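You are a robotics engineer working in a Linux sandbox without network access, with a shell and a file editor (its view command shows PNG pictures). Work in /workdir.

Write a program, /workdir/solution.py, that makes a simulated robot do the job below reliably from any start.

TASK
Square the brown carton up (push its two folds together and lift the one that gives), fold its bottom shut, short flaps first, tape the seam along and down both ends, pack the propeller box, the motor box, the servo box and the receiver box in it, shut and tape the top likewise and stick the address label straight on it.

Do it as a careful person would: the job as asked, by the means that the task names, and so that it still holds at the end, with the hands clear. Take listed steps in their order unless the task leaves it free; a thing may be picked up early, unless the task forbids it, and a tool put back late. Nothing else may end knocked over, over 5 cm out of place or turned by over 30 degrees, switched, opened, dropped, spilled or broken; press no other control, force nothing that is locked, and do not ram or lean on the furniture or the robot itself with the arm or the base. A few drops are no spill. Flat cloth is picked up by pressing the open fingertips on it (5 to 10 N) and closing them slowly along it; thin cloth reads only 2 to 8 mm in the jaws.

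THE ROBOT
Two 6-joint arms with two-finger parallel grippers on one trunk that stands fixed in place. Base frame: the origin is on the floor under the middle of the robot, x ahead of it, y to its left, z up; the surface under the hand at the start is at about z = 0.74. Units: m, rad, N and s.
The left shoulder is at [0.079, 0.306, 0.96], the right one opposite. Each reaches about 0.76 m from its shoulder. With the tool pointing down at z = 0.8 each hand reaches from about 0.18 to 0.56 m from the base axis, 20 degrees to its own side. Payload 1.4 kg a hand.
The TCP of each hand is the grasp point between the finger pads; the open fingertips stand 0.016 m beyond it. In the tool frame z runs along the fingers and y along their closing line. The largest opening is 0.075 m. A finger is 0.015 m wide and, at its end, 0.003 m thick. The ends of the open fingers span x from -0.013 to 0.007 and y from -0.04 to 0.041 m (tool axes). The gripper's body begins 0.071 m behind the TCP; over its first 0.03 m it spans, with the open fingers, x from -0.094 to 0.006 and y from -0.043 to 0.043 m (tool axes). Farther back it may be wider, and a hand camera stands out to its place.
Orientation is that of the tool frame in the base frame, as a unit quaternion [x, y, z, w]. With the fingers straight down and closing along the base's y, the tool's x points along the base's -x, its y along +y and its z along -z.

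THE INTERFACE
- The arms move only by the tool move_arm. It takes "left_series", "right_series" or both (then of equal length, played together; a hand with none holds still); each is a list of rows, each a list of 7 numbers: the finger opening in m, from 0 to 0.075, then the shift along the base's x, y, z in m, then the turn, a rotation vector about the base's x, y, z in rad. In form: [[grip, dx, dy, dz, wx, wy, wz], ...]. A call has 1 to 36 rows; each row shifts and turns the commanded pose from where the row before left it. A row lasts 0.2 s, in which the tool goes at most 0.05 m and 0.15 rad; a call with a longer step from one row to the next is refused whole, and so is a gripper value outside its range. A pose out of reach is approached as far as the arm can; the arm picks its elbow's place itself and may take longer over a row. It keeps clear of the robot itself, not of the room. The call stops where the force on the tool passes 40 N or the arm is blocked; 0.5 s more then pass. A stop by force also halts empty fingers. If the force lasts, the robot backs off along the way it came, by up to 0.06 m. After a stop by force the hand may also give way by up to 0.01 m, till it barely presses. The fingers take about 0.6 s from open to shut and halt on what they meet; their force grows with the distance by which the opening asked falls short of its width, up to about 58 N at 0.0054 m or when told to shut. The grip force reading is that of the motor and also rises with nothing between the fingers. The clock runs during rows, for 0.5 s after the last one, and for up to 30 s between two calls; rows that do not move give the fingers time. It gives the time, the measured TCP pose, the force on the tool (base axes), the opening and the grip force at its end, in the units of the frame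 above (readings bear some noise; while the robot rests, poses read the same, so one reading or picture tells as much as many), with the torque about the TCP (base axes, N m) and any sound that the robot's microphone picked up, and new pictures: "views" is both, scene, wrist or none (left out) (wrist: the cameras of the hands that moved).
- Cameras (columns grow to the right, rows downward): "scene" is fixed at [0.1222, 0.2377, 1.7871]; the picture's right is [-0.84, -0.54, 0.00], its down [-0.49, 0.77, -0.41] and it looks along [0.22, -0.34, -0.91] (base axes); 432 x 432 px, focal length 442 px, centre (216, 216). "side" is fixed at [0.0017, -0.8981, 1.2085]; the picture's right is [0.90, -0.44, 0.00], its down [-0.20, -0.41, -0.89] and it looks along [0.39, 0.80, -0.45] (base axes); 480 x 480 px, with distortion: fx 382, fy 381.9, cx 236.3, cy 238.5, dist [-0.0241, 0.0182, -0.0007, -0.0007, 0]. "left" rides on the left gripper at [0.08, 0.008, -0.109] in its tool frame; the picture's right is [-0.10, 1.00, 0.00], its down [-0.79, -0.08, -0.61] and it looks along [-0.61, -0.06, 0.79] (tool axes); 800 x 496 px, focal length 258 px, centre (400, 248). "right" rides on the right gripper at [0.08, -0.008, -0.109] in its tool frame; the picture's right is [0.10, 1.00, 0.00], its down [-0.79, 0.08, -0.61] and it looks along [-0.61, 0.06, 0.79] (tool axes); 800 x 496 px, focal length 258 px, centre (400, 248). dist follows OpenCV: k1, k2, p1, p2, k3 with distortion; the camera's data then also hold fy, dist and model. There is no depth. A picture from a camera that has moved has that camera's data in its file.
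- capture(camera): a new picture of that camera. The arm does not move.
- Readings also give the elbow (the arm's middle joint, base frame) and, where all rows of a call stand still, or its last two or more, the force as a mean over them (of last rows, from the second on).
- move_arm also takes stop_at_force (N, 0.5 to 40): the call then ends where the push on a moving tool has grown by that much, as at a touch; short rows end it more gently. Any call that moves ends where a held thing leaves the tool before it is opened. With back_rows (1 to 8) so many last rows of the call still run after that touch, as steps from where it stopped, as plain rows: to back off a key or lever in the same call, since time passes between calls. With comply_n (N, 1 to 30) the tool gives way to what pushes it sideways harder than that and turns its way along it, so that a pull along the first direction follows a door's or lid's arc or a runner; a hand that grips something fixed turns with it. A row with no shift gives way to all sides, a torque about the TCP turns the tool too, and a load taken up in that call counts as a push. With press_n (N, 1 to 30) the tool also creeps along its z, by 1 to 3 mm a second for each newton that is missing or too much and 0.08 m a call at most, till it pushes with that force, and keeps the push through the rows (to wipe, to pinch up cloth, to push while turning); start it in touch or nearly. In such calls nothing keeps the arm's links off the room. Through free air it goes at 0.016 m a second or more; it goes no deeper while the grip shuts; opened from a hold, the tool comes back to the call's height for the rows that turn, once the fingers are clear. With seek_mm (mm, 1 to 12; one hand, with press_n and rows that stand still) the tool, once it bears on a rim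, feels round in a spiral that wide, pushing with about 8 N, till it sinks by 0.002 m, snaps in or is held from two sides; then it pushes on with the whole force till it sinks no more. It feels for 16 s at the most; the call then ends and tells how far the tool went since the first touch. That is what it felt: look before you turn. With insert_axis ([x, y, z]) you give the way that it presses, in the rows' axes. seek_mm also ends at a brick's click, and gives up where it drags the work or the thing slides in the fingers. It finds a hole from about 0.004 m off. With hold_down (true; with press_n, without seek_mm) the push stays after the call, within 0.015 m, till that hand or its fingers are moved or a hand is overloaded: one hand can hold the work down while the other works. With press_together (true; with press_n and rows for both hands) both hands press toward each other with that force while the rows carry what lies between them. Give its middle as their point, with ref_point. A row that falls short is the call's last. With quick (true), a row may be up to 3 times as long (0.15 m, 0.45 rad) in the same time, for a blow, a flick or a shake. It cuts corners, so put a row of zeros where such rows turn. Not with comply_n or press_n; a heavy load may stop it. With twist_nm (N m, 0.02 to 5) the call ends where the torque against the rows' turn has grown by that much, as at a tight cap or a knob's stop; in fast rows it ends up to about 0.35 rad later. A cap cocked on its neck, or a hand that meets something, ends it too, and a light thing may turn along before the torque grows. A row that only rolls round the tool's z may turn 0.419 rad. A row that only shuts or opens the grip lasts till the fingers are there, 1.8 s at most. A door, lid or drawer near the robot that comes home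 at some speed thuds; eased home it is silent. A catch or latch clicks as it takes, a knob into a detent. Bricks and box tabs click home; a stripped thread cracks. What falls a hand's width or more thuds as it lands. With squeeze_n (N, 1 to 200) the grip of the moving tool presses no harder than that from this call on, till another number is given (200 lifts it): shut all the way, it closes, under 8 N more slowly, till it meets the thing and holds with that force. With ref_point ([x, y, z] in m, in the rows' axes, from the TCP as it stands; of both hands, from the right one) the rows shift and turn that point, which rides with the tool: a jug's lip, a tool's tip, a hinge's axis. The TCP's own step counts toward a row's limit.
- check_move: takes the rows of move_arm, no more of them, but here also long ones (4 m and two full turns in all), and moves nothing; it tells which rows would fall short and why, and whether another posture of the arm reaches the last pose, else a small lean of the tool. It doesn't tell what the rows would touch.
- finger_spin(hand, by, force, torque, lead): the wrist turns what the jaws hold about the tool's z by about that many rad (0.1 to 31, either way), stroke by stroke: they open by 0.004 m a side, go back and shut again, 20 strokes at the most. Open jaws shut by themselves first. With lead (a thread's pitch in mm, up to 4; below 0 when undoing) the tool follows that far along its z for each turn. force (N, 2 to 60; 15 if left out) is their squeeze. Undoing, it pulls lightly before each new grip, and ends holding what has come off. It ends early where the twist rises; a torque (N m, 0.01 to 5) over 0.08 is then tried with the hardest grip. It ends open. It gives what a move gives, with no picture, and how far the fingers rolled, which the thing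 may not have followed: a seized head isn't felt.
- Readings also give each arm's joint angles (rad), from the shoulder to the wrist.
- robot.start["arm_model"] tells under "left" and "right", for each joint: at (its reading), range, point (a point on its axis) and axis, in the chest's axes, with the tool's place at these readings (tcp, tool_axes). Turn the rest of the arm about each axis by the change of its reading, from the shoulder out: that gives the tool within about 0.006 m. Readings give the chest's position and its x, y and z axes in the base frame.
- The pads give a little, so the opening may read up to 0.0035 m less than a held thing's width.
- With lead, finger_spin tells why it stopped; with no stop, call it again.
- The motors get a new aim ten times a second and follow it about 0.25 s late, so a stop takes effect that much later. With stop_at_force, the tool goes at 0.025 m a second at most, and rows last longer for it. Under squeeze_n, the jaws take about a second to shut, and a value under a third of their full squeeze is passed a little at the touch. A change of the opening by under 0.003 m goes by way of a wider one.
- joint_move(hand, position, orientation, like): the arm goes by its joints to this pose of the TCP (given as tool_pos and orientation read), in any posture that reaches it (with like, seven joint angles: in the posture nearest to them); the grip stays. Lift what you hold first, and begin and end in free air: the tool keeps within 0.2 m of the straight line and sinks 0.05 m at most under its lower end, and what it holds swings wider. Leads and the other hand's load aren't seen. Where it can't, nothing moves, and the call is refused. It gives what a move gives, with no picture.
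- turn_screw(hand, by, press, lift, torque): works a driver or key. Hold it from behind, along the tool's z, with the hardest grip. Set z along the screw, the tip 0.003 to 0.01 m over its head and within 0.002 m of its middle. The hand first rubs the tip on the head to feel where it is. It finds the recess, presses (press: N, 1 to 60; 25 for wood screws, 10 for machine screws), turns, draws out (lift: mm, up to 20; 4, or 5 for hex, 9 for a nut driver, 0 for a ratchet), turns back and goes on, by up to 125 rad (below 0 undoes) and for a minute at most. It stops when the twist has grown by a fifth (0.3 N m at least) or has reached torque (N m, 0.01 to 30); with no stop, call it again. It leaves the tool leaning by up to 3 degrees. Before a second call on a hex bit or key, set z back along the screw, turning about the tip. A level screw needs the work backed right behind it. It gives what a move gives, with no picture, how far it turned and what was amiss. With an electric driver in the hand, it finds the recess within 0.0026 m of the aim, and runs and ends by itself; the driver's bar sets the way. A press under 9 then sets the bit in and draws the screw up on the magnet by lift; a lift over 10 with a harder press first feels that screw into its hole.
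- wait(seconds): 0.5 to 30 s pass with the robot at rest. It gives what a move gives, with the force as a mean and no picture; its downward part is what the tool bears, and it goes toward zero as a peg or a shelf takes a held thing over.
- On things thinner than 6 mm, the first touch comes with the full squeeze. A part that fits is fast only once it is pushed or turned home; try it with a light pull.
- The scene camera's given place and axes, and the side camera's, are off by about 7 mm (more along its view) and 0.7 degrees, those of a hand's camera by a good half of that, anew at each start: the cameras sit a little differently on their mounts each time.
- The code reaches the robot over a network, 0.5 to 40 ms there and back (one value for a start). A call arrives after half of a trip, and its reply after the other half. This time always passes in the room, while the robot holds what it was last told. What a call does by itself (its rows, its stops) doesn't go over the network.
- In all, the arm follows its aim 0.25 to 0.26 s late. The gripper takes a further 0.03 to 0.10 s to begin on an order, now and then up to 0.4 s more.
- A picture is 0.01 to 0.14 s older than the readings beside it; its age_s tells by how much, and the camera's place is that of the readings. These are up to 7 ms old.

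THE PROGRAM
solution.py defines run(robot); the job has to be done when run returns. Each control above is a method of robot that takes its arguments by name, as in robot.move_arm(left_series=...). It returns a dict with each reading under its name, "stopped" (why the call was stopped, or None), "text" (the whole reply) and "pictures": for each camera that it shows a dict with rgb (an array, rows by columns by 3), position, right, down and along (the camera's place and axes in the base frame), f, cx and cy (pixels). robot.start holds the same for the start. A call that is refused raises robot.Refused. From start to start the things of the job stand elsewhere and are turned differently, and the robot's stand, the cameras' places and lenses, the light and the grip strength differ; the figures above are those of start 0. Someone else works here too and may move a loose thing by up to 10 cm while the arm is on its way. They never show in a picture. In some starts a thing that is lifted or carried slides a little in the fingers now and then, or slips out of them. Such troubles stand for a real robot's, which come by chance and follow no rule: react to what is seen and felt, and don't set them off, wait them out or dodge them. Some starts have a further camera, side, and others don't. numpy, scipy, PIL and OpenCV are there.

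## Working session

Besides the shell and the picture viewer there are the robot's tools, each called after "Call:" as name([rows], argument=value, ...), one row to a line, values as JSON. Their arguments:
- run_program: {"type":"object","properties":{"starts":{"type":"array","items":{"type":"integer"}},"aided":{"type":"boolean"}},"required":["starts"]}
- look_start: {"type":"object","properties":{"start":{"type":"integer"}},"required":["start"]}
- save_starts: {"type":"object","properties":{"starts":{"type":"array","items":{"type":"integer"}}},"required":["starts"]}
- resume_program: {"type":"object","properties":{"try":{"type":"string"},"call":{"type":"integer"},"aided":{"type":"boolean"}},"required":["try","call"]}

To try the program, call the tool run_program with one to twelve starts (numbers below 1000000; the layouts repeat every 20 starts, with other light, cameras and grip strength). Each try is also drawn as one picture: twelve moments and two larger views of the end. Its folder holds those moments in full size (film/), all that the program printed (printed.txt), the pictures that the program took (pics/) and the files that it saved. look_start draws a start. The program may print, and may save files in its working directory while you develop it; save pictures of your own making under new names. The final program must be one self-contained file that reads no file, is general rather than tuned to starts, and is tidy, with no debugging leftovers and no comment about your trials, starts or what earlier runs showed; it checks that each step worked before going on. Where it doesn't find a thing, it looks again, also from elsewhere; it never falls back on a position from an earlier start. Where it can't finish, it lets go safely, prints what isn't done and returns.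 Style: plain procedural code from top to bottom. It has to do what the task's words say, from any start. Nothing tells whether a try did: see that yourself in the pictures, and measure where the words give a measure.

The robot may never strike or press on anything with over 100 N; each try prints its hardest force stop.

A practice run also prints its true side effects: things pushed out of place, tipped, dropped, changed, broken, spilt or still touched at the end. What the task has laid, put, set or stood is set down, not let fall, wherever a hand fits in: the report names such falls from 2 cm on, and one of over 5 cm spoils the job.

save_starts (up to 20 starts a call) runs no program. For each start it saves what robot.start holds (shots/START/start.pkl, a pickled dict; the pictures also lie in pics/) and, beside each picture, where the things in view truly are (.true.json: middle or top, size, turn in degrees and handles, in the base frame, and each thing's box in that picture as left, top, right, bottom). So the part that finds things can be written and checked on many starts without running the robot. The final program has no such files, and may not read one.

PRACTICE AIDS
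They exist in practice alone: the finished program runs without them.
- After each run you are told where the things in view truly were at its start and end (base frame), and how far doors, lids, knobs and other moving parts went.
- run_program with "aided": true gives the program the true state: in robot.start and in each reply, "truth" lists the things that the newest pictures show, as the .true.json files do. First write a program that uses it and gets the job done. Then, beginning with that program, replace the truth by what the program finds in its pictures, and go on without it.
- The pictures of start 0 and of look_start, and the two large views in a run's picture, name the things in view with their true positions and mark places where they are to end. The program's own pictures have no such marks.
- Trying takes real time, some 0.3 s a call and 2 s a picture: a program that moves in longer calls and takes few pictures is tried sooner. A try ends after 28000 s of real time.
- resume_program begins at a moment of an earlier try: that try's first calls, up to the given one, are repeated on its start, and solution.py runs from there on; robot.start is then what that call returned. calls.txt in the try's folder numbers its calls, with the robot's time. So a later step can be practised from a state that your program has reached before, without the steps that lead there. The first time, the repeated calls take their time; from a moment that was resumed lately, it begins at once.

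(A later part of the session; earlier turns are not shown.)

```bash
cd /workdir/dev; cat survey.py plan.py
```

```text
from fit import *
from motion import *

BEAM = cuboid((-0.07, -0.44, 0.79), (0.158, 0.44, 0.862))
POST = barrel((-0.047, 0, 0.86), (-0.047, 0, 1.7), 0.03)
TIPS = np.array([[0.005, -0.039, 0.015], [0.005, 0.039, 0.015]])


def look(camera, hide_loads=True):
    """A new picture with its corrected camera pose and a mask of the robot."""
    return seen(camera, S["robot"].capture(camera=camera)["pictures"][camera], hide_loads)


def seen(camera, picture, hide_loads=True):
    view = view_of(picture)
    view["camera"] = camera
    view["T"] = measured(camera) @ S["mount"][camera] if camera in HANDS else S["mount"][camera]
    view["grey"] = S["grey"][camera] if camera in S["grey"] else table_grey(view)
    others = [p for h in HANDS if h != camera for p in arm_parts(h, measured(h), gap(h))]
    loads = [apply(measured(h), cuboid(b[:3] - b[3], b[:3] + b[3])) for h in HANDS for b in S["load"][h]]
    view["hidden"] = paint(view, others + loads * hide_loads + [BEAM, POST], 16 if camera in HANDS else 5)
    if camera in HANDS:
        view["read"] = as_read(camera)
        view["hidden"] |= paint(view, [apply(measured(camera), p) for p in hand_parts(camera, gap(camera))[:6]], 14)
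    return view


def flat_faces():
    """The upper layer of the flat carton. Its middle is the origin, y points to the left fold, x to the top flaps."""
    left, slot = (LONG + WIDE) / 2 + 0.0016, (LONG - WIDE) / 2

    def quad(y0, y1, x0, x1):
        return [[x, y, np.interp(y, [slot, left], [0.0135, 0.007])] for x, y in ((x0, y0), (x0, y1), (x1, y1), (x1, y0))]

    faces = [quad(slot, left, -0.047, 0.047), quad(-left, slot, -HIGH / 2, HIGH / 2)]
    for s in (-1, 1):
        faces += [quad(slot + 0.0033, left - 0.0037, s * 0.047, s * 0.1358), quad(0.0037 - left, slot - 0.0033, s * HIGH / 2, s * 0.1358)]
    return np.array(faces)


def find_flat(view):
    place = match([view], "brown", flat_faces(), np.array([0.4, -0.1, 0]), 0.4, np.radians(np.arange(-45, 46, 3)))[0]
    return fit_outline(lambda x: (apply(frame(*x), flat_faces()), [view["T"]]), place, [0.02, 0.02, 0.1], [view], (6, 4, 3, 2), "brown")[0]


def sweep(hand, q0, q1, pace=1):
    """The rows that take the arm from one set of joint angles to another."""
    fine = [links(hand, q0 + s * (q1 - q0))[-1] for s in np.linspace(0, 1, 13)]
    n = int(np.ceil(12 * max(max(d / 0.046, a / 0.14) for d, a in map(apart, fine, fine[1:])) / pace)) or 1
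    return [links(hand, q0 + s * (q1 - q0))[-1] for s in np.arange(1, n + 1) / n]


def parking(hand):
    return pose([0.27, 0.42 if hand == "left" else -0.5, 0.98], aim([0.15, 0, -1], -X))


def viewpoints(hand, K, count):
    """Joint angles, as unlike as may be, from which the hand's camera sees the flat carton at K, with free ways between them."""
    def roomy(T):
        P = np.vstack(arm_parts(hand, T, OPEN)[:-2])
        return (P[:, 2].min() > 0.845 and apply(inv(K), P)[:, 0].max() < 0.24 and np.maximum(P[:, 0] - 0.19, P[:, 2] - 0.9).min() > 0
                and np.hypot(P[:, 0] + 0.047, P[:, 1]).min() > 0.14 and (P[:, 1].max() < 0.24 if hand == "right" else P[:, 1].min() > -0.32))

    chance, pool = np.random.default_rng(0), []
    for _ in range(2500):
        d = chance.uniform([-0.25, -0.33, 0.19], [0.15, 0.33, 0.42])
        R = aim(-d, Y) @ rot(Z, chance.uniform(0, 360)) @ rot(X, chance.uniform(-30, 0)) @ rot(Y, chance.uniform(-25, 25))
        T = pose(K[:3, 3] + d, R) @ inv(S["mount"][hand])
        q, room = joints(hand, T)
        if np.linalg.norm(d) < 0.45 and room > 0.12 and roomy(T):
            pool.append(q)
    home = joints(hand, parking(hand))[0]
    pool, chosen = np.array(pool), []
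    while len(chosen) < count and len(pool):
        spread = np.min([np.linalg.norm((pool - q) * [2, 2, 2, 1, 1.3, 0.5], axis=1) for q in chosen or [home]], 0)
        k = spread.argmax() if chosen else spread.argmin()
        if all(roomy(links(hand, q + s * (pool[k] - q))[-1]) for q in chosen + [home] for s in (0.3, 0.7)):
            chosen.append(pool[k])
        pool = np.delete(pool, k, 0)
    order = [home]
    while chosen:
        order.append(chosen.pop(np.argmin([np.abs(q - order[-1]).max() for q in chosen])))
    return order[1:]


def sight(view, place):
    """The camera's pose relative to the flat carton, with its covariance, or None if the outline does not fit."""
    faces = flat_faces()
    T = inv(frame(*match([view], "brown", faces, place, 0.13, place[2] + np.radians(np.arange(-15, 16, 3)))[0])) @ view["T"]
    wide = view["camera"] in HANDS
    x, C, tally = fit_outline(lambda x: (faces, [T @ nudge(x)]), np.zeros(6), [0.03] * 3 + [0.1 if wide else 0.03] * 3, [view],
                              (24, 18, 12, 8, 5, 3, 3, 2) if wide else (4, 3, 2, 2), "brown")
    if tally[0, 1] > max(30, 0.6 * tally[0, 0]):
        return view["camera"], view.get("read"), T @ nudge(x), C


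def fingertips(hand, views):
    """Where the corners of the open fingertips show in the hand's camera, or None."""
    red = np.percentile([v["rgb"][..., 0] for v in views], 75, axis=0).astype(np.float32)
    tips = []
    for u, v in project(views[0], TIPS, S["mount"][hand]):
        x0, y0 = int(u) - 28, int(v) - 32
        patch = cv2.resize(red[y0:y0 + 64, x0:x0 + 56], None, fx=4, fy=4, interpolation=cv2.INTER_CUBIC)
        dark, light = np.percentile(patch[-40:], 15), np.median(patch[:40])
        if light < 1.8 * dark:
            return None
        labels = cv2.connectedComponents((patch < 0.45 * dark + 0.55 * light).astype(np.uint8))[1]
        ys, xs = np.nonzero(labels == np.bincount(labels[-1][labels[-1] > 0]).argmax())
        if ys.min() < 8:
            return None
        tips.append([x0 + (xs[ys < ys.min() + 8].mean() + 0.5) / 4 - 0.5, y0 + ys.min() / 4 - 0.5])
    return views[0], np.array(tips)


def calibrate(sightings, tips, place, mounts):
    """Fit the arms' errors, the cameras' mounts and the carton's place to the sightings."""
    cameras = (*HANDS, "scene")
    spread = np.r_[[0.1, 0.1, 0.3], [0.015, 0.015, 0.02, 0.045, 0.03, 0.05, 0.005, 0.005, 0.005] * 2,
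                   ([0.004] * 3 + [0.007] * 3) * 2, [0.008] * 3 + [0.012] * 3]
    slack = np.diag([0.0012] * 3 + [0.005] * 3) ** 2
    whiten = [np.linalg.inv(np.linalg.cholesky(C + slack * (c in HANDS))) for c, _, _, C in sightings]
    middle = {h: pose([0.33, BASE[h][1] / 2, 0.87], aim(-Z, -X)) for h in HANDS}

    def split(y):
        x = y * spread
        error = {h: np.r_[e[:6], e[6:] + (middle[h] - truly(h, middle[h], e))[:3, 3] + e[6:]] for h, e in zip(HANDS, x[3:21].reshape(2, 9))}
        return place + x[:3], error, {c: mounts[c] @ nudge(n) for c, n in zip(cameras, x[21:].reshape(3, 6))}

    def misses(y):
        at, error, mount = split(y)
        out = []
        for (c, read, T, _), W in zip(sightings, whiten):
            D = inv(frame(*at) @ T) @ (truly(c, read, error[c]) @ mount[c] if c in HANDS else mount[c])
            out.append(W @ np.r_[D[:3, 3], rotvec(D[:3, :3])])
        out += [(project(t[0], TIPS, mount[h]) - t[1]).ravel() / 1.2 for h, t in tips.items() if t]
        return np.concatenate(out + [y])

    y = np.zeros(len(spread))
    for step in range(4):
        r = misses(y)
        if step < 2:
            J = np.column_stack([(misses(y + 1e-3 * e) - r) / 1e-3 for e in np.eye(len(y))])
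        misfit = np.sqrt((r[:6 * len(sightings)].reshape(-1, 6) ** 2).mean(1))
        weight = np.ones(len(r))
        weight[:6 * len(sightings)] = np.repeat(1 / np.sqrt(1 + (step > 0) * (misfit / 2) ** 4), 6)
        y -= np.linalg.lstsq(J * weight[:, None], r * weight, rcond=None)[0]
    at, S["error"], mount = split(y)
    S["mount"].update(mount)
    return at, misfit


def table_edges(views, place):
    """The lines that bound the grey table round the flat carton, as rows (nx, ny, offset)."""
    cells = level_grid(place, 0.6, TABLE)
    grey = (sum(table_map(view, "table", cells) for view in views) > 0.3) & (cells[..., 0] < 0.72)
    own = (np.abs(apply(inv(frame(*place)), cells)[..., :2]) < (0.145, 0.215)).all(-1)
    labels = cv2.connectedComponents(cv2.morphologyEx((grey | own).astype(np.uint8), cv2.MORPH_OPEN, np.ones((5, 5))))[1]
    return ConvexHull(cells[labels == np.median(labels[own])][:, :2]).equations


def survey():
    """Look at the flat carton from many sides to learn how the arms and cameras truly stand. Gives the carton's place."""
    mounts = dict(S["mount"])
    go_both([parking("left")], [parking("right")], {h: OPEN for h in HANDS})
    scene = look("scene")
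    S["grey"]["scene"] = scene["grey"]
    guess = place = find_flat(scene)
    sightings, tips, views = [s for s in [sight(scene, place)] if s], {}, [scene]
    for hand in HANDS:
        own = []
        for q in viewpoints(hand, frame(*place), 8):
            play({hand: sweep(hand, joints(hand, aimed(hand))[0], q)})
            own.append(look(hand))
            found = sight(own[-1], place)
            if found:
                sightings.append(found)
                place = calibrate(sightings, tips, guess, mounts)[0]
        S["grey"][hand] = np.median([v["grey"] for v in own], 0)
        tips[hand] = fingertips(hand, own)
        views += own
        play({hand: sweep(hand, joints(hand, aimed(hand))[0], joints(hand, parking(hand))[0])})
    place, misfit = calibrate(sightings, tips, guess, mounts)
    good = [s[0] for s, m in zip(sightings, misfit) if m < 3]
    moved = np.linalg.norm((find_flat(dict(look("scene"), T=scene["T"])) - guess) * (1, 1, 0.2))
    DBG[0]("survey", place, misfit, moved)
    if min(good.count(hand) for hand in HANDS) < 4 or moved > 0.006:
        S["error"], S["mount"] = {h: np.zeros(9) for h in HANDS}, mounts
        raise Trouble("the pictures of the flat carton do not agree")
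    for view in views:
        c = view["camera"]
        view["T"] = truly(c, view["read"], S["error"][c]) @ S["mount"][c] if c in HANDS else S["mount"][c]
    S["edges"] = table_edges(views, place)
    return place
from survey import *

MARGIN = 0.025
FINGER = np.array([[-0.0025, 0.002, 0.009, 0.008], [-0.005, 0.004, -0.005, 0.011], [-0.003, 0.006, -0.022, 0.011], [-0.022, 0.006, -0.024, 0.012],
                   *[[x, 0.01, -0.043, 0.012] for x in (-0.004, -0.022, -0.04)], *[[x, 0.008, -0.062, 0.014] for x in np.linspace(-0.085, -0.004, 5)]])
PALM = np.array([*[[x, y, -0.08, 0.021] for x in (-0.06, -0.03) for y in (-0.025, 0, 0.025)], *[[-0.0445, 0, z, 0.033] for z in (-0.11, -0.14, -0.17)],
                 [0.092, 0, -0.123, 0.027], *[[x, 0, -0.13, 0.012] for x in (0.005, 0.03, 0.055)]])
GIRTH = np.r_[0.033, 0.035, 0.035, [0.042] * 8]


def block(T, lo, hi):
    """A box to keep clear of, given by two corners in the frame T."""
    return inv(T @ pose(np.add(lo, hi) / 2)), np.abs(np.subtract(hi, lo)) / 2


def balls(hand, q, opening):
    """Middles and radii of spheres that cover the arm, the hand and what it holds."""
    shoulder, elbow, first, second, T = links(hand, q)
    finger = FINGER + [0, opening / 2, 0, 0]
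    own = np.vstack([finger, finger * [1, -1, 1, 1], PALM, S["load"][hand]])
    out = np.cross(unit(second - first), [-np.sin(q[0]), np.cos(q[0]), 0])
    arm = [second, second + 0.06 * out, (first + second) / 2, *np.linspace(first, elbow, 6), *np.linspace(elbow, shoulder, 4)[1:3]]
    return np.vstack([apply(T, own[:, :3]), arm]), np.r_[own[:, 3], GIRTH]


def corners_of(blocks):
    return [apply(inv(T), cuboid(-half, half)) for T, half in blocks]


def clearance(blocks):
    """A function that tells how far points stay from these blocks."""
    frames, halves = np.array([b[0][:3] for b in blocks]), np.array([b[1] for b in blocks])

    def distance(points):
        d = np.abs((points @ frames[:, :, :3].reshape(-1, 3).T).reshape(len(points), -1, 3) + frames[:, :, 3]) - halves
        return (np.linalg.norm(np.maximum(d, 0), axis=2) + np.minimum(d.max(2), 0)).min(1)

    return distance


def world_without(*names):
    return [b for name, blocks in S["world"].items() if name not in names for b in blocks]


def gauge(hand, ignore=()):
    """A function that tells how far the arm's spheres stay from the things known, the other arm and its own upper arm."""
    other, from_things = HANDS[hand == "left"], clearance(world_without(*ignore))
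    centres, sizes = balls(other, joints(other, aimed(other))[0], gap(other))

    def distance(points, radii):
        d = from_things(points)
        if other not in ignore:
            d = np.minimum(d, (np.linalg.norm(points[:, None] - centres, axis=2) - sizes).min(1))
        upper = np.vstack([points[-3:], BASE[hand], BASE[hand] - 0.06 * Z])
        d[:-10] = np.minimum(d[:-10], np.linalg.norm(points[:-10, None] - upper, axis=2).min(1) - 0.05)
        return d - radii

    return distance


def way(hand, q0, q1, opening):
    """Joint angles that lead from q0 to q1 clear of everything, or None."""
    distance = gauge(hand)
    ends = [(p, distance(p, r)) for p, r in (balls(hand, q, opening) for q in (q0, q1))]
    lever = np.array([0.5, 0.5, 0.45, 0.25, 0.2, 0.12]) + 0.2 * bool(len(S["load"][hand]))

    def free(a, b):
        s, length = 0, np.linalg.norm((b - a) * lever) + 1e-9
        while True:
            p, r = balls(hand, a + s * (b - a), opening)
            need = np.min([d - 0.002 + 0.15 * np.linalg.norm(p - at, axis=1) for at, d in ends], 0)
            spare = (distance(p, r) - np.minimum(need, MARGIN)).min()
            if spare < 0 or s == 1:
                return spare >= 0
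            s = min(1, s + (0.01 + spare) / length)

    if free(q0, q1):
        return [q0, q1]
    chance, trees, found = np.random.default_rng(0), [[[q0]], [[q1]]], []
    for i in range(3000):
        mine, others = trees[i % 2], trees[1 - i % 2]
        q = mine[chance.integers(len(mine))][-1] + chance.normal(0, chance.uniform(0.01, 0.1), 6) / lever
        q = np.clip(q, LIMITS[:, 0] + [0, 0, 0.5, 0, 0, 0] + 0.03, LIMITS[:, 1] - 0.03)
        a, b = (min(tree, key=lambda path: np.linalg.norm((path[-1] - q) * lever)) for tree in (mine, others))
        if free(a[-1], q):
            mine.append(a + [q])
            if free(q, b[-1]):
                found.append((a + [q] + b[::-1])[::1 - 2 * (i % 2)])
        if len(found) > 3 or (found and i > 400):
            break
    if not found:
        return None
    path = min(found, key=lambda p: np.linalg.norm(np.diff(p, axis=0) * lever, axis=1).sum())
    for _ in range(2):
        path, short = [a + s * (b - a) for a, b in zip(path, path[1:]) for s in (0, 0.5)] + path[-1:], []
        while len(path) > 1:
            short.append(path[0])
            path = path[next((k for k in range(len(path) - 1, 1, -1) if free(path[0], path[k])), 1):]
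        path = (short + path)[::-1]
    return path


def travel(hand, T, grip=None, pace=1):
    """Take the hand through free air to this pose."""
    q, room = joints(hand, T)
    path = way(hand, joints(hand, aimed(hand))[0], q, max(gap(hand), grip or 0)) if room > -0.05 else None
    if path is None:
        raise Trouble(f"the {hand} hand finds no free way")
    rows = [row for a, b in zip(path, path[1:]) for row in sweep(hand, a, b, pace)]
    play({hand: rows}, None if grip is None else {hand: grip})


def furnish(K):
    """Note the table, the robot's stand and the leaflet behind the place where the flat carton lies."""
    S["world"]["table"] = [block(np.eye(4), (-1, -2, 0.5), (2, 2, TABLE))]
    S["world"]["room"] = [block(np.eye(4), BEAM[0], BEAM[-1]), block(np.eye(4), (-0.08, -0.03, 0.8), (-0.015, 0.03, 1.8)),
                          block(K @ pose([0.255, 0, 0], rot(Y, 18)), (0, -0.3, 0), (0.2, 0.3, 0.36))]


def axes(azimuth, lean, roll=0):
    """Tool axes with the fingers leaning from straight down toward this azimuth. With no roll the camera is behind them."""
    return rot(Z, azimuth) @ rot(Y, -lean) @ aim(-Z, -X) @ rot(Z, roll)
```

```bash
cd /workdir/dev; cat see.py carry.py
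```

```text
from plan import *

BOXES = {"propeller box": ("yellow", (0.14, 0.036, 0.034)), "motor box": ("red", (0.052, 0.052, 0.04)),
         "servo box": ("blue", (0.066, 0.042, 0.036)), "receiver box": ("green", (0.072, 0.044, 0.026))}
ROLL, ROLLER, HANDLE = np.array([0.033, 0.0096, 0]), np.array([0.138, -0.0525, 0]), -0.0178
GUN_HEIGHT, LABEL_HEIGHT = 0.029, 0.075
END = LONG / 2 + BOARD
SIDES = (-X, X, Y, -Y)


def box_corners(size):
    return np.multiply(size, (-0.5, -0.5, 0)), np.multiply(size, (0.5, 0.5, 1))


def box_faces(lo, hi):
    return cuboid(lo, hi)[[[0, 1, 3, 2], [4, 5, 7, 6], [0, 1, 5, 4], [2, 3, 7, 6], [0, 2, 6, 4], [1, 3, 7, 5]]]


def gun_faces():
    """The red parts of the gun, its handle and hub. x runs along the handle toward the roll, z up from the lying gun's middle."""
    hub = ROLL + 0.025 * Z
    rim = [hub + rot(Z, a) @ (0.0357 * X) for a in range(0, 361, 15)]
    return np.vstack([box_faces((-0.1535, HANDLE - 0.0098, -0.013), (-0.026, HANDLE + 0.0098, 0.013)), [[hub, *rim[k:k + 3]] for k in range(0, 24, 2)]])


def label_faces():
    """The label round its middle. x runs away from the tab that stands out of the feeder."""
    return np.array([[[-0.057, -0.038, 0], [0.057, -0.038, 0], [0.057, 0.038, 0], [-0.057, 0.038, 0]]])


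def thing_blocks(name, T, size=None):
    """What a thing takes up when it lies on the table at T."""
    if name in BOXES:
        return [block(T, *box_corners(size))]
    if name == "label":
        return [block(T, (-0.034, -0.06, 0), (0.088, 0.06, LABEL_HEIGHT)), block(T, (-0.057, -0.038, LABEL_HEIGHT - 0.002), (0, 0.038, LABEL_HEIGHT))]
    return [block(T, (-0.022, -0.045, 0), (0.087, 0.064, 0.058)), block(T, (0.06, -0.066, 0), (0.153, 0, 0.056)),
            block(T, (-0.154, HANDLE - 0.011, 0), (-0.02, HANDLE + 0.011, 0.046))]


def note(name, T, size=None):
    S["things"][name] = T, size
    S["world"][name] = thing_blocks(name, T, size)


def spot(name, views, near, span):
    """Look for a thing on the table in these views, within span of near. Notes it and tells whether it is there."""
    if name in BOXES:
        colour, (a, b, c) = BOXES[name]
        sizes = sorted({(a, b, c), (a, c, b), (b, c, a)}, key=lambda size: size != S["things"].get(name, (None, (a, b, c)))[1])
        shapes = [(box_faces(*box_corners(size)), size, range(-45, 45, 15) if size[0] == size[1] else range(-90, 90, 15)) for size in sizes if size[2] < 0.08]
    elif name == "label":
        colour, shapes = "white", [(label_faces() + LABEL_HEIGHT * Z, None, range(-80, 81, 10))]
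    else:
        colour, shapes = "red", [(gun_faces() + GUN_HEIGHT * Z, None, range(-180, 180, 10))]
    alike = corners_of(S["world"].get({"motor box": "gun", "gun": "motor box"}.get(name), []))
    views = [dict(view, hidden=view["hidden"] | paint(view, alike, 3)) for view in views]
    found = []
    for faces, size, yaws in shapes:
        yaws = np.radians(yaws) + near[2]
        place, score = match(views, colour, faces, match(views, colour, faces, near, span, yaws)[0], 0.03, yaws)
        place, share, doubt = fit_shape(views, colour, lambda x: apply(frame(*x), faces), place, [0.02, 0.02, 0.3])
        DBG[0]("spot", name, place, score, share, doubt)
        if score > 0.35 and share > 0.55 and (doubt < (0.004, 0.004, 0.08)).all():
            found.append((share - 0.15 * bool(found), frame(*place), size))
        if share > 0.7:
            break
    if found:
        note(name, *max(found, key=lambda f: f[0])[1:])
    return bool(found)


def vantage(hand, target, distance, elsewhere=0):
    """A pose from which the hand's camera sees the target without hiding it from the scene camera."""
    chance, clear, home = np.random.default_rng(elsewhere), gauge(hand), joints(hand, parking(hand))[0]
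    ray, now, best = unit(S["mount"]["scene"][:3, 3] - target), (aimed(hand) @ S["mount"][hand])[:3, 3], (-np.inf, parking(hand))
    for _ in range(600):
        azimuth, slope, roll, down, far = chance.uniform([0, 20, 0, 5, 0.85], [360, 60, 360, 25, 1.25])
        d = rot(Z, azimuth) @ rot(Y, slope) @ Z * distance * far
        T = pose(target + d, aim(-d, Z) @ rot(Z, roll) @ rot(X, -down)) @ inv(S["mount"][hand])
        q, room = joints(hand, T)
        if room > 0.15 and np.linalg.norm(target + d - now) > 0.12 * bool(elsewhere):
            points, radii = balls(hand, q, OPEN)
            aside = (np.linalg.norm(np.cross(points - target, ray), axis=1) - radii).min()
            score = 6 * min(clear(points, radii).min(), 0.06) + min(aside, distance / 2) - 0.02 * np.linalg.norm(q - home)
            best = max(best, (score, T), key=lambda b: b[0])
    return best[1]


def find(names, near):
    """Look for these things round a place, and again from elsewhere and farther off till they are found."""
    for k, side in enumerate((0, 0, 0.2, -0.2, 0.45, -0.45)):
        target = np.array([near[0], np.clip(near[1] + side, -0.6, 0.4), TABLE])
        hand = HANDS[int(target[1] < -0.08)]
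        travel(hand, vantage(hand, target, 0.3 + 0.02 * k, k))
        views = [look("scene"), look(hand)]
        names = [name for name in names if not spot(name, views, np.r_[target[:2], 0], 0.3)]
        if not names:
            return
    raise Trouble(f"the {names[0]} is not found")


def carton_faces(x, lying):
    """The opened carton's walls and flaps. x holds its place, its shear, and the angles of its upper and its lower flaps.

    The flaps come in the order near, far, left, right. A lying carton has its upper flaps away from the robot."""
    faces = []
    for n, upper, lower in zip(SIDES, x[4:8], x[8:12]):
        middle, edge = n * (WIDE / 2 + BOARD, END, 0), np.abs(n[[1, 0, 2]]) * (WIDE / 2 + BOARD, END, 0)
        faces.append([middle + s * edge + z * HIGH / 2 * Z for s, z in ((-1, -1), (1, -1), (1, 1), (-1, 1))])
        for s, angle in ((1, upper), (-1, lower)):
            root, out = middle + s * (HIGH / 2 + BOARD * np.sin(angle) * abs(n[0])) * Z, FLAP * (s * np.cos(angle) * Z - np.sin(angle) * n)
            faces.append([root - 0.96 * edge, root + 0.96 * edge, root + 0.96 * edge + out, root - 0.96 * edge + out])
    faces = np.array(faces) @ np.array([[np.cos(x[3]), np.sin(x[3]), 0], Y, Z]) * (1, 1 - 0.026 * np.sin(x[3]) ** 2, 1)
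    middle = WIDE / 2 * np.cos(x[3]) + BOARD if lying else rim_height(x) - HIGH / 2
    return apply(frame(*x[:3]) @ pose(middle * Z, rot(Y, 90 * lying)), faces)


def rim_height(x):
    return HIGH + (BOARD if x[8] > 0.8 else FLAP)


def expect(place=None, shear=None, upper=None, lower=None, lying=None):
    """Change what is known of the carton (angles in degrees), and what it takes up."""
    x = S["carton"]
    for part, value in ((x[3:4], shear), (x[4:8], upper), (x[8:], lower)):
        part[:] = part if value is None else np.radians(value)
    x[:3] = x[:3] if place is None else place
    S["lying"] = S["lying"] if lying is None else lying
    S["world"]["carton"] = [block(pose(q.mean(0), aim(np.cross(q[1] - q[0], q[3] - q[0]), q[1] - q[0])), -half, half)
                            for q in carton_faces(x, S["lying"]) for half in [np.r_[np.linalg.norm(q[[1, 3]] - q[0], axis=1), BOARD] / 2]]


def fit_carton(views, x, shear, flaps):
    """Fit the carton to these views, beginning at x; its shear and upper flaps may be that many degrees off."""
    taped = np.abs(x[4:] - np.pi / 2) < 0.1
    spread = np.r_[0.03, 0.03, 0.2, np.radians(np.r_[shear, np.where(taped, 0.3, [flaps] * 4 + [2] * 4)])]
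    shape = lambda x: carton_faces(x, S["lying"])
    best = fit_shape(views, "brown", shape, x, spread)
    if best[1] < 0.75:
        place = match(views[:1], "brown", shape(np.r_[0, 0, 0, x[3:]]) - TABLE * Z, x[:3], 0.18, x[2] + np.radians(np.arange(-42, 43, 6)))[0]
        best = max(best, fit_shape(views, "brown", shape, np.r_[place, x[3:]], spread), key=lambda f: f[1])
    return best


def see_carton(shear=2, flaps=3, others=()):
    """Measure the carton from three sides. others are further states that it may be in. Gives the views."""
    for k in range(3):
        for hand in HANDS:
            travel(hand, vantage(hand, np.r_[S["carton"][:2], TABLE + 0.08], 0.38, k))
        views, best = [look(camera) for camera in ("scene", *HANDS)], (None, 0)
        for x in (S["carton"], *others):
            if best[1] < 0.75:
                best = max(best, fit_carton(views, x, shear, flaps), key=lambda f: f[1])
        DBG[0]("carton", *best)
        if best[1] > 0.55:
            S["carton"] = best[0]
            expect()
            return views
    raise Trouble("the carton is not found as it should be")


def check_unmoved():
    """Make sure that no bare table shows where the carton should be."""
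    view = look("scene")
    inside = cv2.erode(paint(view, carton_faces(S["carton"], S["lying"])), np.ones((5, 5))) > view["hidden"]
    bare = cv2.morphologyEx((inside & (tint(view, "table")[..., 1] > 0.5)).astype(np.uint8), cv2.MORPH_OPEN, np.ones((3, 3))).sum()
    DBG[0]("bare", bare)
    if bare > 80:
        raise Trouble("the carton has moved")


def carton_frame():
    """The standing carton's frame on the table, and the height of its upper hinges."""
    return frame(*S["carton"][:3]), rim_height(S["carton"])
from see import *

WORK_GRIP = (0, -10, 0)
GUN_BALLS = np.array([*[[*(ROLL + rot(Z, a) @ (0.028 * X)), 0.031] for a in range(0, 360, 60)], [*ROLLER, 0.029], [0.1, -0.03, 0, 0.029],
                      [0.07, -0.03, 0, 0.029], [-0.005, -0.025, -0.015, 0.022], [-0.005, 0.003, -0.015, 0.022],
                      *[[h, HANDLE, 0, 0.018] for h in (-0.138, -0.105, -0.072, -0.04)]])


def hold_pose(name, size, flip, lean, tilt):
    """The tool's pose on a box or the gun that lies at the origin."""
    if name == "gun":
        point = [-0.075 if flip else -0.052, HANDLE, GUN_HEIGHT - 0.003]
    else:
        point = [0, 0, max(size[2] - 0.008, 0.024 + 0.0004 * abs(tilt))]
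    return pose(point, rot(Z, flip) @ rot(X, tilt) @ rot(Y, lean) @ aim(-Z, X))


def opening_for(name, size):
    return OPEN if name == "gun" else min(OPEN, size[1] + 0.026)


def holds(hand, name, T, size, flips=None, leans=(0, 8, -8), tilts=(0, 6, -6), room=0.06):
    """The holds (flip, lean, tilt) by which the hand gets at the thing at T, the best first."""
    distance, found = gauge(hand, ("table", name, *HANDS)), []
    for flip in flips or range(0, 360, 90 if size and size[0] == size[1] else 180):
        for lean in leans:
            for tilt in tilts:
                low = T @ hold_pose(name, size, flip, lean, tilt)
                (q, below), (_, above) = joints(hand, low), joints(hand, shifted(low, 0.05 * Z))
                clear = distance(*balls(hand, q, opening_for(name, size))).min() if min(below, above) > room else -1
                if clear > 0.002:
                    found.append((abs(lean) / 2 + abs(tilt) - 500 * min(clear, 0.025) - 20 * min(below, 0.3), flip, lean, tilt))
                    break
    return [hold[1:] for hold in sorted(found)]


def ready_holds(name, T, size, room=0.06):
    """The holds by which the right hand can take a thing to work with it."""
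    return holds("right", name, T, size, *[[v] for v in WORK_GRIP] * (name == "gun"), room=room)


def footprint(name, size):
    """Points on the outline of a thing that lies at the origin."""
    rims = [c[[0, 2, 6, 4]] for c in corners_of(thing_blocks(name, np.eye(4), size))]
    return np.vstack([np.linspace(rim, np.roll(rim, 1, 0), 4)[1:].reshape(-1, 3) for rim in rims]) + 0.02 * Z


def free_spots(name, size):
    """Poses on the table where a thing is clear of everything and of the room kept for the carton, the handiest first."""
    distance, rim, found = clearance(world_without("table", name) + S["zones"]), footprint(name, size), []
    spots = np.array([[x, y, TABLE] for x in np.arange(0.2, 0.62, 0.02) for y in np.arange(-0.7, 0.45, 0.02)])
    spots = spots[np.linalg.norm(spots[:, :2] - BASE["right"][:2], axis=1) < 0.62]
    for yaw in np.radians(range(-10, 91, 10) if name == "gun" else range(0, 180, 30)):
        points = spots[:, None] + rim @ turn(yaw * Z).T
        inside = -(points[..., :2] @ S["edges"][:, :2].T + S["edges"][:, 2]).max((1, 2))
        keep = inside > (-0.03 if name == "gun" else 0.01)
        clear = distance(points[keep].reshape(-1, 3)).reshape(-1, len(rim)).min(1)
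        far = np.maximum(np.linalg.norm(spots[keep, :2] - BASE["right"][:2], axis=1), 0.44)
        cost = far / 3 - np.minimum(clear, 0.05) - np.minimum(inside[keep], 0.03) + 0.02 * np.linalg.norm(spots[keep] - S["things"][name][0][:3, 3], axis=1)
        found += [(c, x, y, yaw) for c, (x, y, _), room in zip(cost, spots[keep], clear) if room > 0.018]
    return [frame(*spot[1:]) for spot in sorted(found)]


def holding(hand):
    """The name of what the hand holds. Notes it as lost if the jaws have shut on nothing."""
    if hand in S["held"] and gap(hand) < 0.012:
        name = S["held"].pop(hand)[0]
        S["things"][name] = frame(*measured(hand)[:2, 3], 0), S["things"][name][1]
        S["load"][hand] = NO_LOAD
    return S["held"].get(hand, [None])[0]


def where(name):
    """A thing's pose on the table and its size; it is looked for first if it was lost."""
    if name not in S["world"]:
        find([name], S["things"][name][0][:2, 3])
    return S["things"][name]


def take(hand, name, hold):
    """Pick a thing up by this hold. Tells whether it still lay there when the hand came."""
    T, size = S["things"][name]
    grip = hold_pose(name, size, *hold)
    above = shifted(T @ grip, 0.05 * Z)
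    travel(hand, above, opening_for(name, size))
    lead = settle({hand: above})[hand]
    if not spot(name, [look(hand)], place_of(T), 0.04):
        del S["world"][name]
        return False
    off, turned = apart(T, S["things"][name][0])
    if off > 0.015 or turned > 0.2 or S["things"][name][1] != size:
        return False
    low = S["things"][name][0] @ grip
    go(hand, shifted(low, lead + 0.035 * Z), speed=0.08)
    lead = settle({hand: shifted(low, 0.035 * Z)})[hand]
    go(hand, shifted(low, lead), speed=0.08)
    lead = settle({hand: low})[hand]
    go(hand, aimed(hand), grip=0, squeeze_n=200 if name == "gun" else 20)
    DBG[0]("shut", name, gap(hand))
    if abs(gap(hand) - (size[1] if size else 0.023)) > 0.007:
        go(hand, aimed(hand), aimed(hand), aimed(hand), grip=opening_for(name, size))
        raise Trouble(f"the jaws have missed the {name}")
    del S["world"][name]
    if name == "gun":
        load = GUN_BALLS + (0, 0, GUN_HEIGHT, 0)
    else:
        load = np.array([[x * (size[0] - size[1]), 0, size[2] / 2, 0.6 * size[1]] for x in np.linspace(-0.5, 0.5, 4)])
    grip = hold_pose(name, size, *hold[:2], 0)
    S["held"][hand], S["load"][hand] = (name, hold, grip), np.c_[apply(inv(grip), load[:, :3]), load[:, 3]]
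    go(hand, shifted(low, lead + 0.05 * Z), speed=0.08)
    if not holding(hand):
        raise Trouble(f"the {name} has slipped out")
    return True


def release(hand, low, lead):
    """Lower what the hand holds till the tool is at low, and open the jaws. Gives the hand's lead."""
    name = holding(hand)
    if not name:
        raise Trouble(f"the {hand} hand has lost its load")
    go(hand, shifted(low, lead + 0.008 * Z), speed=0.06)
    lead = settle({hand: shifted(low, 0.008 * Z)})[hand]
    go(hand, shifted(low, lead - 0.003 * (name == "gun") * Z), speed=0.04)
    go(hand, aimed(hand), aimed(hand), aimed(hand), grip=min(OPEN, gap(hand) + (0.03 if name == "gun" else 0.013)))
    del S["held"][hand]
    S["load"][hand] = NO_LOAD
    return lead


def put(hand, T, hold=None):
    """Set what the hand holds down on the table at T."""
    name, taken, grip = S["held"][hand]
    size = S["things"][name][1]
    low = T @ (grip if name == "gun" and not hold else hold_pose(name, size, *(hold or taken)))
    above = shifted(low, 0.05 * Z)
    travel(hand, above, pace=0.7)
    release(hand, low, settle({hand: above})[hand])
    note(name, T, size)
    go(hand, shifted(above, 0.02 * Z), speed=0.1)


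def plan_move(name):
    """A hand, its hold on a thing, a free spot where the right hand can take it up for work, and the hold there."""
    T, size = where(name)
    tilts = (0, 6, -6) if name == "gun" else (0, 8, -8, 16, -16, 24, -24)
    takes = [(hand, hold) for hand in HANDS for hold in holds(hand, name, T, size, None, (0, 10, -10, 20, -20), tilts)[:4]]
    spots = free_spots(name, size)
    for most in (8, 24):
        for goal in spots:
            if ready_holds(name, goal, size, 0.18):
                for hand, hold in takes:
                    puts = abs(hold[2]) <= most and holds(hand, name, goal, size, hold[:1] * (name == "gun"), hold[1:2], tilts[:1 + 2 * (name != "gun")])
                    if puts:
                        return hand, hold, goal, puts[0]
    raise Trouble(f"there is no place to put the {name}")


def move(name):
    """Take a thing to a free spot."""
    for _ in range(4):
        hand, hold, goal, there = plan_move(name)
        DBG[0]("move", name, hand, hold, place_of(goal), there)
        if take(hand, name, hold):
            put(hand, goal, there)
            if not spot(name, [look(hand)], place_of(goal), 0.06):
                del S["world"][name]
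            return travel(hand, parking(hand))
    raise Trouble(f"the {name} is never where it was")


def fetch(name):
    """Get a thing into the right hand, ready for work, by way of a handier spot if need be."""
    for _ in range(6):
        if holding("right") == name:
            return
        options = ready_holds(name, *where(name))
        if options:
            take("right", name, options[0])
        else:
            move(name)
    raise Trouble(f"the {name} cannot be picked up")
```

```bash
cd /workdir/dev; cat handle.py flaps.py tape.py
```

```text
from plan import *

END = LONG / 2 + BOARD


def heading(C):
    return np.arctan2(-C[0, 1], C[1, 1])


def clamp_axes(lean, pitch):
    n = rot(Y, pitch) @ Z
    b = np.radians(lean)
    return aim(n * np.sin(b) - Y * np.cos(b), n * np.cos(b) + Y * np.sin(b))


def fingertip(T):
    return apply(T, [-0.0025, 0, 0.016])


def tumble(C, spot, shut):
    """Take the carton by its ends, turn it a quarter turn away from the robot and set it down at spot (x, y, yaw)."""
    start = np.array([*C[:2, 3], heading(C)])
    R = turn(-start[2] * Z) @ C[:3, :3]
    phi = 90 * round(np.arctan2(R[0, 2], R[2, 2]) / (np.pi / 2))
    corners = cuboid((-0.0885, -END, -0.0545 if shut else -0.136), (0.0885, END, 0.136))
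    grasp, push = (0.022 * Z, 14) if shut else (0 * Z, 12)
    lead, twist = np.zeros((2, 3)), np.zeros(3)

    def hands(t, lift, off=0):
        """From t = -1 to 0 the carton swings to its new yaw, from 0 to 1 it tips over."""
        F = frame(*(start + max(t, 0) * (spot - start))[:2], np.interp(t, [-1, 0, 1], [start[2], min(start[2], spot[2]), spot[2]]))
        yaw, turned = np.degrees(heading(F)), rot(Y, phi + 90 * max(t, 0))
        middle = (lift - (corners @ turned[2]).min()) * Z + turned @ grasp
        return (F @ tip(middle + (END + 0.0045 + off) * Y, clamp_axes(33, pitch + 90 * max(t, 0))),
                tip(apply(F, middle - (END + 0.003 + off) * Y), axes(max(76, yaw + 55), min(58, 66 - yaw / 2), 80)), F[:3, 1])

    def carry(steps, force, speed):
        poses = [(bearing("left", pose(L[:3, 3] + lead[0], turn(twist) @ L[:3, :3]), -force * a), bearing("right", shifted(R, lead[1]), force * a))
                 for L, R, a in (hands(*step) for step in steps)]
        go_both(*zip(*poses), speed=speed, spin=5 * speed)
        L, R, a = hands(*steps[-1])
        miss = np.array([fingertip(T) - fingertip(measured(h)) for h, T in zip(HANDS, (L, R))])
        lead[:] += 0.6 * (miss - np.outer(miss @ a, a))
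        twist[:] += 0.6 * rotvec(L[:3, :3] @ measured("left")[:3, :3].T)
        DBG[0](steps[-1], miss)
        return (miss[1] - miss[0]) @ a

    for pitch in range(122, 155, 4):
        if min(joints("left", hands(t, 0, off)[0])[1] for t, off in ((-1, 0.025), (0, 0))) > 0.1:
            break
    S["world"]["carton"] = [block(C, corners[0], corners[-1])]
    ready = dict(zip(HANDS, hands(-1, 0, 0.025)))
    for hand in HANDS:
        travel(hand, ready[hand], OPEN * (hand == "left"))
    ahead = settle(ready)
    go_both(*[[shifted(T, ahead[h])] for h, T in zip(HANDS, hands(-1, 0, -0.003))], speed=0.04)
    carry([(-1, 0)], push, 0.04)
    carry([(-1, 0.02), (-0.5, 0.02), (0, 0.02)], push, 0.06)
    for part in np.linspace(0, 1, 10)[1:].reshape(3, 3):
        carry([(t, 0.025) for t in part], push, 0.08)
    carry([(1, 0.016)], push, 0.04)
    carry([(1, 0.007)], push, 0.04)
    carry([(1, 0.005)], 0, 0.04)
    go_both(*zip(hands(1, 0.005, 0.03)[:2]), speed=0.06)
    S["world"]["carton"] = [block(frame(*spot) @ pose(-(corners @ rot(Y, phi + 90)[2]).min() * Z, rot(Y, phi + 90)), corners[0], corners[-1])]


def pinch_pose(hand, F, top, off=0, bent=1):
    """The jaws round the upright short flap on this hand's side."""
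    side, lean, slant = (1, 22, 18) if hand == "left" else (-1, 0, 38)
    return F @ pose([0, side * (LONG + BOARD) / 2, top + off] + rot(X, -lean * bent) @ (0.066 * Z), rot(X, -lean) @ axes(0, slant))


def set_square(F, top, spot):
    """Take the standing carton by its short flaps and set it down square at spot (x, y, yaw)."""
    start = np.array([*F[:2, 3], heading(F)])
    above = {h: pinch_pose(h, F, top, 0.06, 0.3) for h in HANDS}
    for hand in HANDS:
        travel(hand, above[hand], OPEN)
    lead = settle(above)

    def hands(*steps, **options):
        go_both(*[[shifted(pinch_pose(h, frame(*(start + t * (spot - start))), top, off, bent), lead[h]) for t, off, bent in steps] for h in HANDS], **options)

    hands((0, 0, 0.3), speed=0.1)
    go("right", aimed("right"), grip=0, squeeze_n=200)
    hands((0, 0, 1), grips={"left": 0.02}, speed=0.04)
    go("left", aimed("left"), grip=0, squeeze_n=200)
    DBG[0]((0,), np.array([gap(h) for h in HANDS]))
    hands(*[(t, 0.012, 1) for t in np.linspace(0, 1, 5)], speed=0.06, spin=0.3)
    lead = settle({h: pinch_pose(h, frame(*spot), top, 0.012) for h in HANDS})
    hands((1, -0.001, 1), speed=0.04)
    DBG[0]((1,), np.array([gap(h) for h in HANDS]))
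    go("left", aimed("left"), grip=0.02)
    hands((1, -0.001, 0), speed=0.04)
    hands((1, -0.001, 0), grips={h: 0.06 for h in HANDS})
    hands((1, 0.06, 0), speed=0.1)
from handle import *


def on_flap(top, n, angle, out, along, off=0):
    """The point over the flap of the wall that faces n, that far out from its hinge, and the flap's outer normal."""
    up, normal = (rot(np.cross(n, Z), angle) @ v for v in (Z, n))
    hinge = n * (WIDE / 2, LONG / 2, 0) + (top - BOARD * abs(n[1])) * Z
    return hinge + out * up + along * np.abs(np.cross(n, Z)) + (BOARD + 0.004 + off) * normal, normal


def short_pose(hand, F, top, angle, off=0, push=0):
    at = lambda *values: np.interp(angle, [0, 45, 90, 150], values)
    if hand == "left":
        n, along, R = Y, 0, axes(at(-105, -95, -90, -90), at(55, 45, 35, 22), at(40, 20, 0, 0))
    else:
        n, along, R = -Y, -0.01, axes(at(34, 39, 44, 50), at(55, 35, 22, 5), at(80, 50, 20, 0))
    p, normal = on_flap(top, n, angle, at(0.062, 0.062, 0.06, 0.052), along, off)
    return bearing(hand, F @ tip(p, R), -push * F[:3, :3] @ normal)


def long_pose(hand, F, top, angle, off=0, push=0):
    at = lambda *values: np.interp(angle, [0, 45, 90], values)
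    if hand == "left":
        n, along, R = X, 0.07, axes(at(-114, -112, -110), at(68, 60, 52), at(-80, -45, -10))
    else:
        n, along, R = -X, 0.06, axes(at(15, 35, 32), at(36, 32, 32), at(92, 100, 95))
    p, normal = on_flap(top, n, angle, 0.06, along, off)
    return bearing(hand, F @ tip(p, R), -push * F[:3, :3] @ normal)


def lying_pose(F, top, height):
    """The right hand lies across both short flaps: its fingertips on the left one, its heel on the right one."""
    at = lambda *values: np.interp(height, [0, 0.035], values)
    return F @ tip([at(-0.023, -0.006), 0.062, top - 0.002 + height], axes(at(79, 84), 42 - 120 * height, 180))


def hinge_pose(F, top, angle, off=0):
    """The left hand's jaws round the left edge of the far long flap, which stands at this angle."""
    return F @ pose([(WIDE + BOARD) / 2, 0, top], rot(Y, -angle)) @ pose([0, 0.103 + off, 0.06 + off / 3], axes(-90, 62))


def over_pose(hand, F, top, angle, off=0, push=0):
    """The right hand reaches over the near long flap and bears down on the far one."""
    return bearing(hand, F @ tip(on_flap(top, X, angle, 0.055, -0.06, off)[0], axes(60, 20)), -push * Z)


def to_flap(hand, place, F, top, angle=0):
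    ready = place(hand, F, top, angle, 0.02)
    travel(hand, ready, 0)
    settle({hand: ready})


def bend(place, F, top, push, speed=0.06, **angles):
    """Take each hand named through its flap's angles."""
    paths = {h: route(h, [place(h, F, top, a, 0, push * min(1, a / 30)) for a in angles[h]], speed) for h in angles}
    play(paths)


def fold_short(F, top, most):
    """Bend the short flaps in, beyond flat as far as there is room, so that their creases set."""
    for hand in HANDS[::-1]:
        to_flap(hand, short_pose, F, top)
    bend(short_pose, F, top, 3, **{h: np.linspace(0, most[h], 10) for h in HANDS})
    S["reading"] = S["robot"].wait(seconds=10)
    bend(short_pose, F, top, 0, 0.09, **{h: np.linspace(most[h], 45, 5)[1:] for h in HANDS})
    S["world"]["carton"] = carton_blocks(F, top, 0, 0, 60, 60)


def start_long(F, top):
    """Get the long flaps over short flaps that spring up: the right hand keeps these down till a long flap does."""
    above, ready = lying_pose(F, top, 0.1), hinge_pose(F, top, 0, 0.05)
    travel("left", ready, 0.04)
    lead = settle({"left": ready})["left"]
    go("left", shifted(hinge_pose(F, top, 0), lead), speed=0.06)
    lead = settle({"left": hinge_pose(F, top, 0)})["left"]
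    go("left", aimed("left"), grip=0, squeeze_n=200)
    DBG[0]("pinched", gap("left"))
    travel("right", above, 0)
    ahead = settle({"right": above})["right"]
    go("right", *[shifted(lying_pose(F, top, height), ahead) for height in (0.035, 0)], speed=0.06)
    settle({"right": lying_pose(F, top, 0)})
    DBG[0]("lying")
    go("left", *[shifted(hinge_pose(F, top, a), lead) for a in (12, 24, 35)], speed=0.05, spin=0.3)
    DBG[0]("half")
    go("right", shifted(lying_pose(F, top, 0), 0.1 * Z), speed=0.08)
    go("left", *[shifted(hinge_pose(F, top, a), lead) for a in (50, 65)], speed=0.05, spin=0.3)
    S["world"]["carton"] = carton_blocks(F, top, 0, 65, 90, 90)
    to_flap("right", over_pose, F, top, 62)
    bend(over_pose, F, top, 1, right=(64,))
    DBG[0]("far")
    go("left", aimed("left"), aimed("left"), grip=0.022)
    go("left", shifted(hinge_pose(F, top, 65, 0.05), lead), speed=0.08)
    DBG[0]("let go")
    bend(over_pose, F, top, 8, right=(75, 90))
    S["world"]["carton"] = carton_blocks(F, top, 0, 90, 90, 90)
    to_flap("left", long_pose, F, top, 90)
    bend(long_pose, F, top, 12, left=(90,))
    DBG[0]("ready")
    go("right", over_pose("right", F, top, 90, 0.03), speed=0.08)
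    to_flap("right", long_pose, F, top)
    DBG[0]("one")
    bend(long_pose, F, top, 5, right=(0, 10, 20, 35, 50, 70, 90))
    DBG[0]("both")


def fold_long(F, top, hold):
    if hold:
        start_long(F, top)
    else:
        for hand in HANDS[::-1]:
            to_flap(hand, long_pose, F, top)
        bend(long_pose, F, top, 5, **{h: (0, 10, 20, 35, 50, 70, 90) for h in HANDS})
    S["reading"] = S["robot"].wait(seconds=25)
    bend(long_pose, F, top, 0, 0.09, **{h: (75, 60, 45, 30) for h in HANDS})
    S["world"]["carton"] = carton_blocks(F, top, 50, 50, 90, 90)
from flaps import *

ROLL, ROLLER = np.array([0.0325, 0.0096, 0]), np.array([0.138, -0.0525, 0])
SHIFT_HOLD = pose([-0.075, -0.012, -0.003], aim(-Z, -X))
WORK_HOLD = pose([-0.05, -0.012, -0.003], rot(Y, -10) @ aim(-Z, X))
GUN_BALLS = np.array([*[[*(ROLL + rot(Z, a) @ (0.028 * X)), 0.031] for a in range(0, 360, 60)], [*ROLLER, 0.029], [0.1, -0.03, 0, 0.029],
                      [0.07, -0.03, 0, 0.029], [-0.005, -0.025, -0.015, 0.022], [-0.005, 0.003, -0.015, 0.022],
                      *[[h, -0.012, 0, 0.018] for h in (-0.13, -0.1, -0.07, -0.04)]])


def gun_blocks(G):
    return [block(G, (-0.022, -0.045, -0.03), (0.087, 0.064, 0.029)), block(G, (0.06, -0.066, -0.03), (0.152, 0, 0.027)),
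            block(G, (-0.146, -0.023, -0.03), (-0.02, -0.001, 0.018))]


def take_gun(G, hold):
    T = G @ hold
    above = shifted(T, 0.06 * Z)
    travel("right", above, OPEN)
    lead = settle({"right": above})["right"]
    DBG[0]("above")
    go("right", shifted(T, lead), speed=0.08)
    settle({"right": T})
    DBG[0]("round")
    go("right", aimed("right"), grip=0, squeeze_n=200)
    del S["world"]["gun"]
    S["load"]["right"] = np.c_[apply(inv(hold), GUN_BALLS[:, :3]), GUN_BALLS[:, 3]]


def put_gun(G, hold):
    T = G @ hold
    above = shifted(T, 0.02 * Z)
    lead = settle({"right": above})["right"]
    go("right", shifted(T, lead - 0.004 * Z), speed=0.04)
    go("right", aimed("right"), aimed("right"), grip=0.05)
    go("right", shifted(T, 0.07 * Z), speed=0.1)
    S["load"]["right"] = np.zeros((0, 4))
    S["world"]["gun"] = gun_blocks(G)


def gun_at(F, y, z, angle):
    """The gun's pose with its roller here in the seam's plane and its handle raised by this angle from the way it goes."""
    R = rot(X, angle) @ np.column_stack([-Y, Z, -X])
    return F @ pose([0, y, z] - R @ ROLLER, R)


def flaps_held(F, top, height, push=0):
    return bearing("left", F @ tip([0, 0.075, top + BOARD + 0.004 + height], axes(-90, 42, 0)), -push * Z)


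def carton_held(F, top, height, push=0):
    return bearing("left", F @ tip([0.05, 0.035, top + BOARD + 0.004 + height], axes(-120, 45, -35)), push * (0.15 * F[:3, 1] - Z))


def press_down(place, F, top, opening, push):
    """Lower the left hand onto the carton's top till it bears on it with this force."""
    above = place(F, top, 0.06)
    travel("left", above, opening)
    lead = settle({"left": above})["left"]
    go("left", *[shifted(place(F, top, h, p), lead) for h, p in ((0.035, 0), (0.015, 4), (0, 5), (0, push))], speed=0.05)


def let_up(place, F, top):
    go("left", place(F, top, 0.01), place(F, top, 0.05), speed=0.1)


def roller_aim(F, y, z, facing, angle, push, off=0):
    """The aim that presses the roller on this point of the carton, whose normal is tilted to the left by facing."""
    roller, middle = apply(inv(S["hold"]), [ROLLER, ROLL])
    normal = rot(X, -facing) @ Z
    T = gun_at(F, *([y, z] + (0.012 + off) * normal[1:]), angle) @ S["hold"]
    T = bearing("right", shifted(T, F[:3, :3] @ S["lead"]), 4.5 * Z, middle)
    return bearing("right", T, -push * F[:3, :3] @ normal, roller)


def roll(F, *steps, speed=0.04):
    """Take the roller through these steps, keeping it over the seam. Gives its place on the carton."""
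    go("right", *[roller_aim(F, *step) for step in steps], speed=speed, spin=0.4)
    now = apply(inv(F) @ measured("right") @ inv(S["hold"]), ROLLER)
    S["lead"][0] -= 0.6 * now[0]
    DBG[0](steps[-1], now, S["lead"])
    return now


def tape_on(F, top):
    """Hold the flaps shut, start the tape on the right end and roll it up over the edge onto them."""
    up = top + BOARD
    lead = S["lead"] = np.zeros(3)
    travel("right", roller_aim(F, -END, up - 0.065, -90, 120, 0, 0.04), pace=0.7)
    press_down(flaps_held, F, top, 0.06, 13)
    lead[2] = up - 0.065 - roll(F, (-END, up - 0.065, -90, 120, 0, 0.015))[2]
    roll(F, (-END, up - 0.065, -90, 120, 0, 0.004))
    roll(F, (-END, up - 0.065, -90, 120, 8))
    wall = roll(F, (-END, up - 0.02, -90, 120, 8))[1]
    if not any(roll(F, (-END, up + rise, -90, 112, 7))[1] > wall + 0.014 for rise in (-0.006, 0, 0.006, 0.012, 0.018, 0.024)):
        raise Trouble("the roller does not climb onto the carton")
    lead[2] = 0
    roll(F, (-END + 0.02, up, 0, 100, 0, 0.004))
    roll(F, (-END + 0.02, up, 0, 95, 0, -0.003), (-END + 0.024, up, 0, 90, 9))
    roll(F, (-0.07, up, 0, 82, 9))
    if roll(F, (-0.04, up, 0, 80, 9))[1] < -0.07:
        raise Trouble("the roller does not run along the seam")
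    let_up(flaps_held, F, top)
    travel("left", parking("left"))


def tape_along(F, top):
    up, low = top + BOARD, 26 if top > 0.15 else 34
    roll(F, (0.02, up, 0, 60, 9))
    S["lead"][1] = 0.08 - roll(F, (0.08, up, 0, low, 8))[1]
    press_down(carton_held, F, top, 0, 18)


def tape_off(F, top):
    """Roll the tape on to the left end and down it, and cut it there."""
    up, low = top + BOARD, 26 if top > 0.15 else 34
    level = roll(F, (0.095, up, 0, low, 8))[2]
    if not any(roll(F, (END + beyond, up, 0, low, 7))[2] < level - 0.012 for beyond in (-0.008, 0, 0.008, 0.016, 0.024)):
        raise Trouble("the roller does not leave the top")
    edge, S["lead"][1] = level - 0.012, 0
    S["lead"][2] = edge - 0.024 - roll(F, (END, edge - 0.024, 90, low, 0, 0.004))[2]
    roll(F, (END, edge - 0.024, 90, low, 0, -0.004), (END, edge - 0.028, 90, low, 8), speed=0.03)
    roll(F, (END, edge - 0.045, 90, low, 8), speed=0.03)
    roll(F, (END, edge - 0.062, 90, low, 8), speed=0.03)
    DBG[0]('down')
    roll(F, (END, edge - 0.062, 90, low, 0, 0.004))
    let_up(carton_held, F, top)
    travel("left", parking("left"))
    roll(F, (END, edge - 0.062, 90, 66, 1))
    roll(F, (END, up - 0.04, 90, 66, 0, 0.06), (END, up + 0.06, 90, 70, 0, 0.06), speed=0.1)
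```

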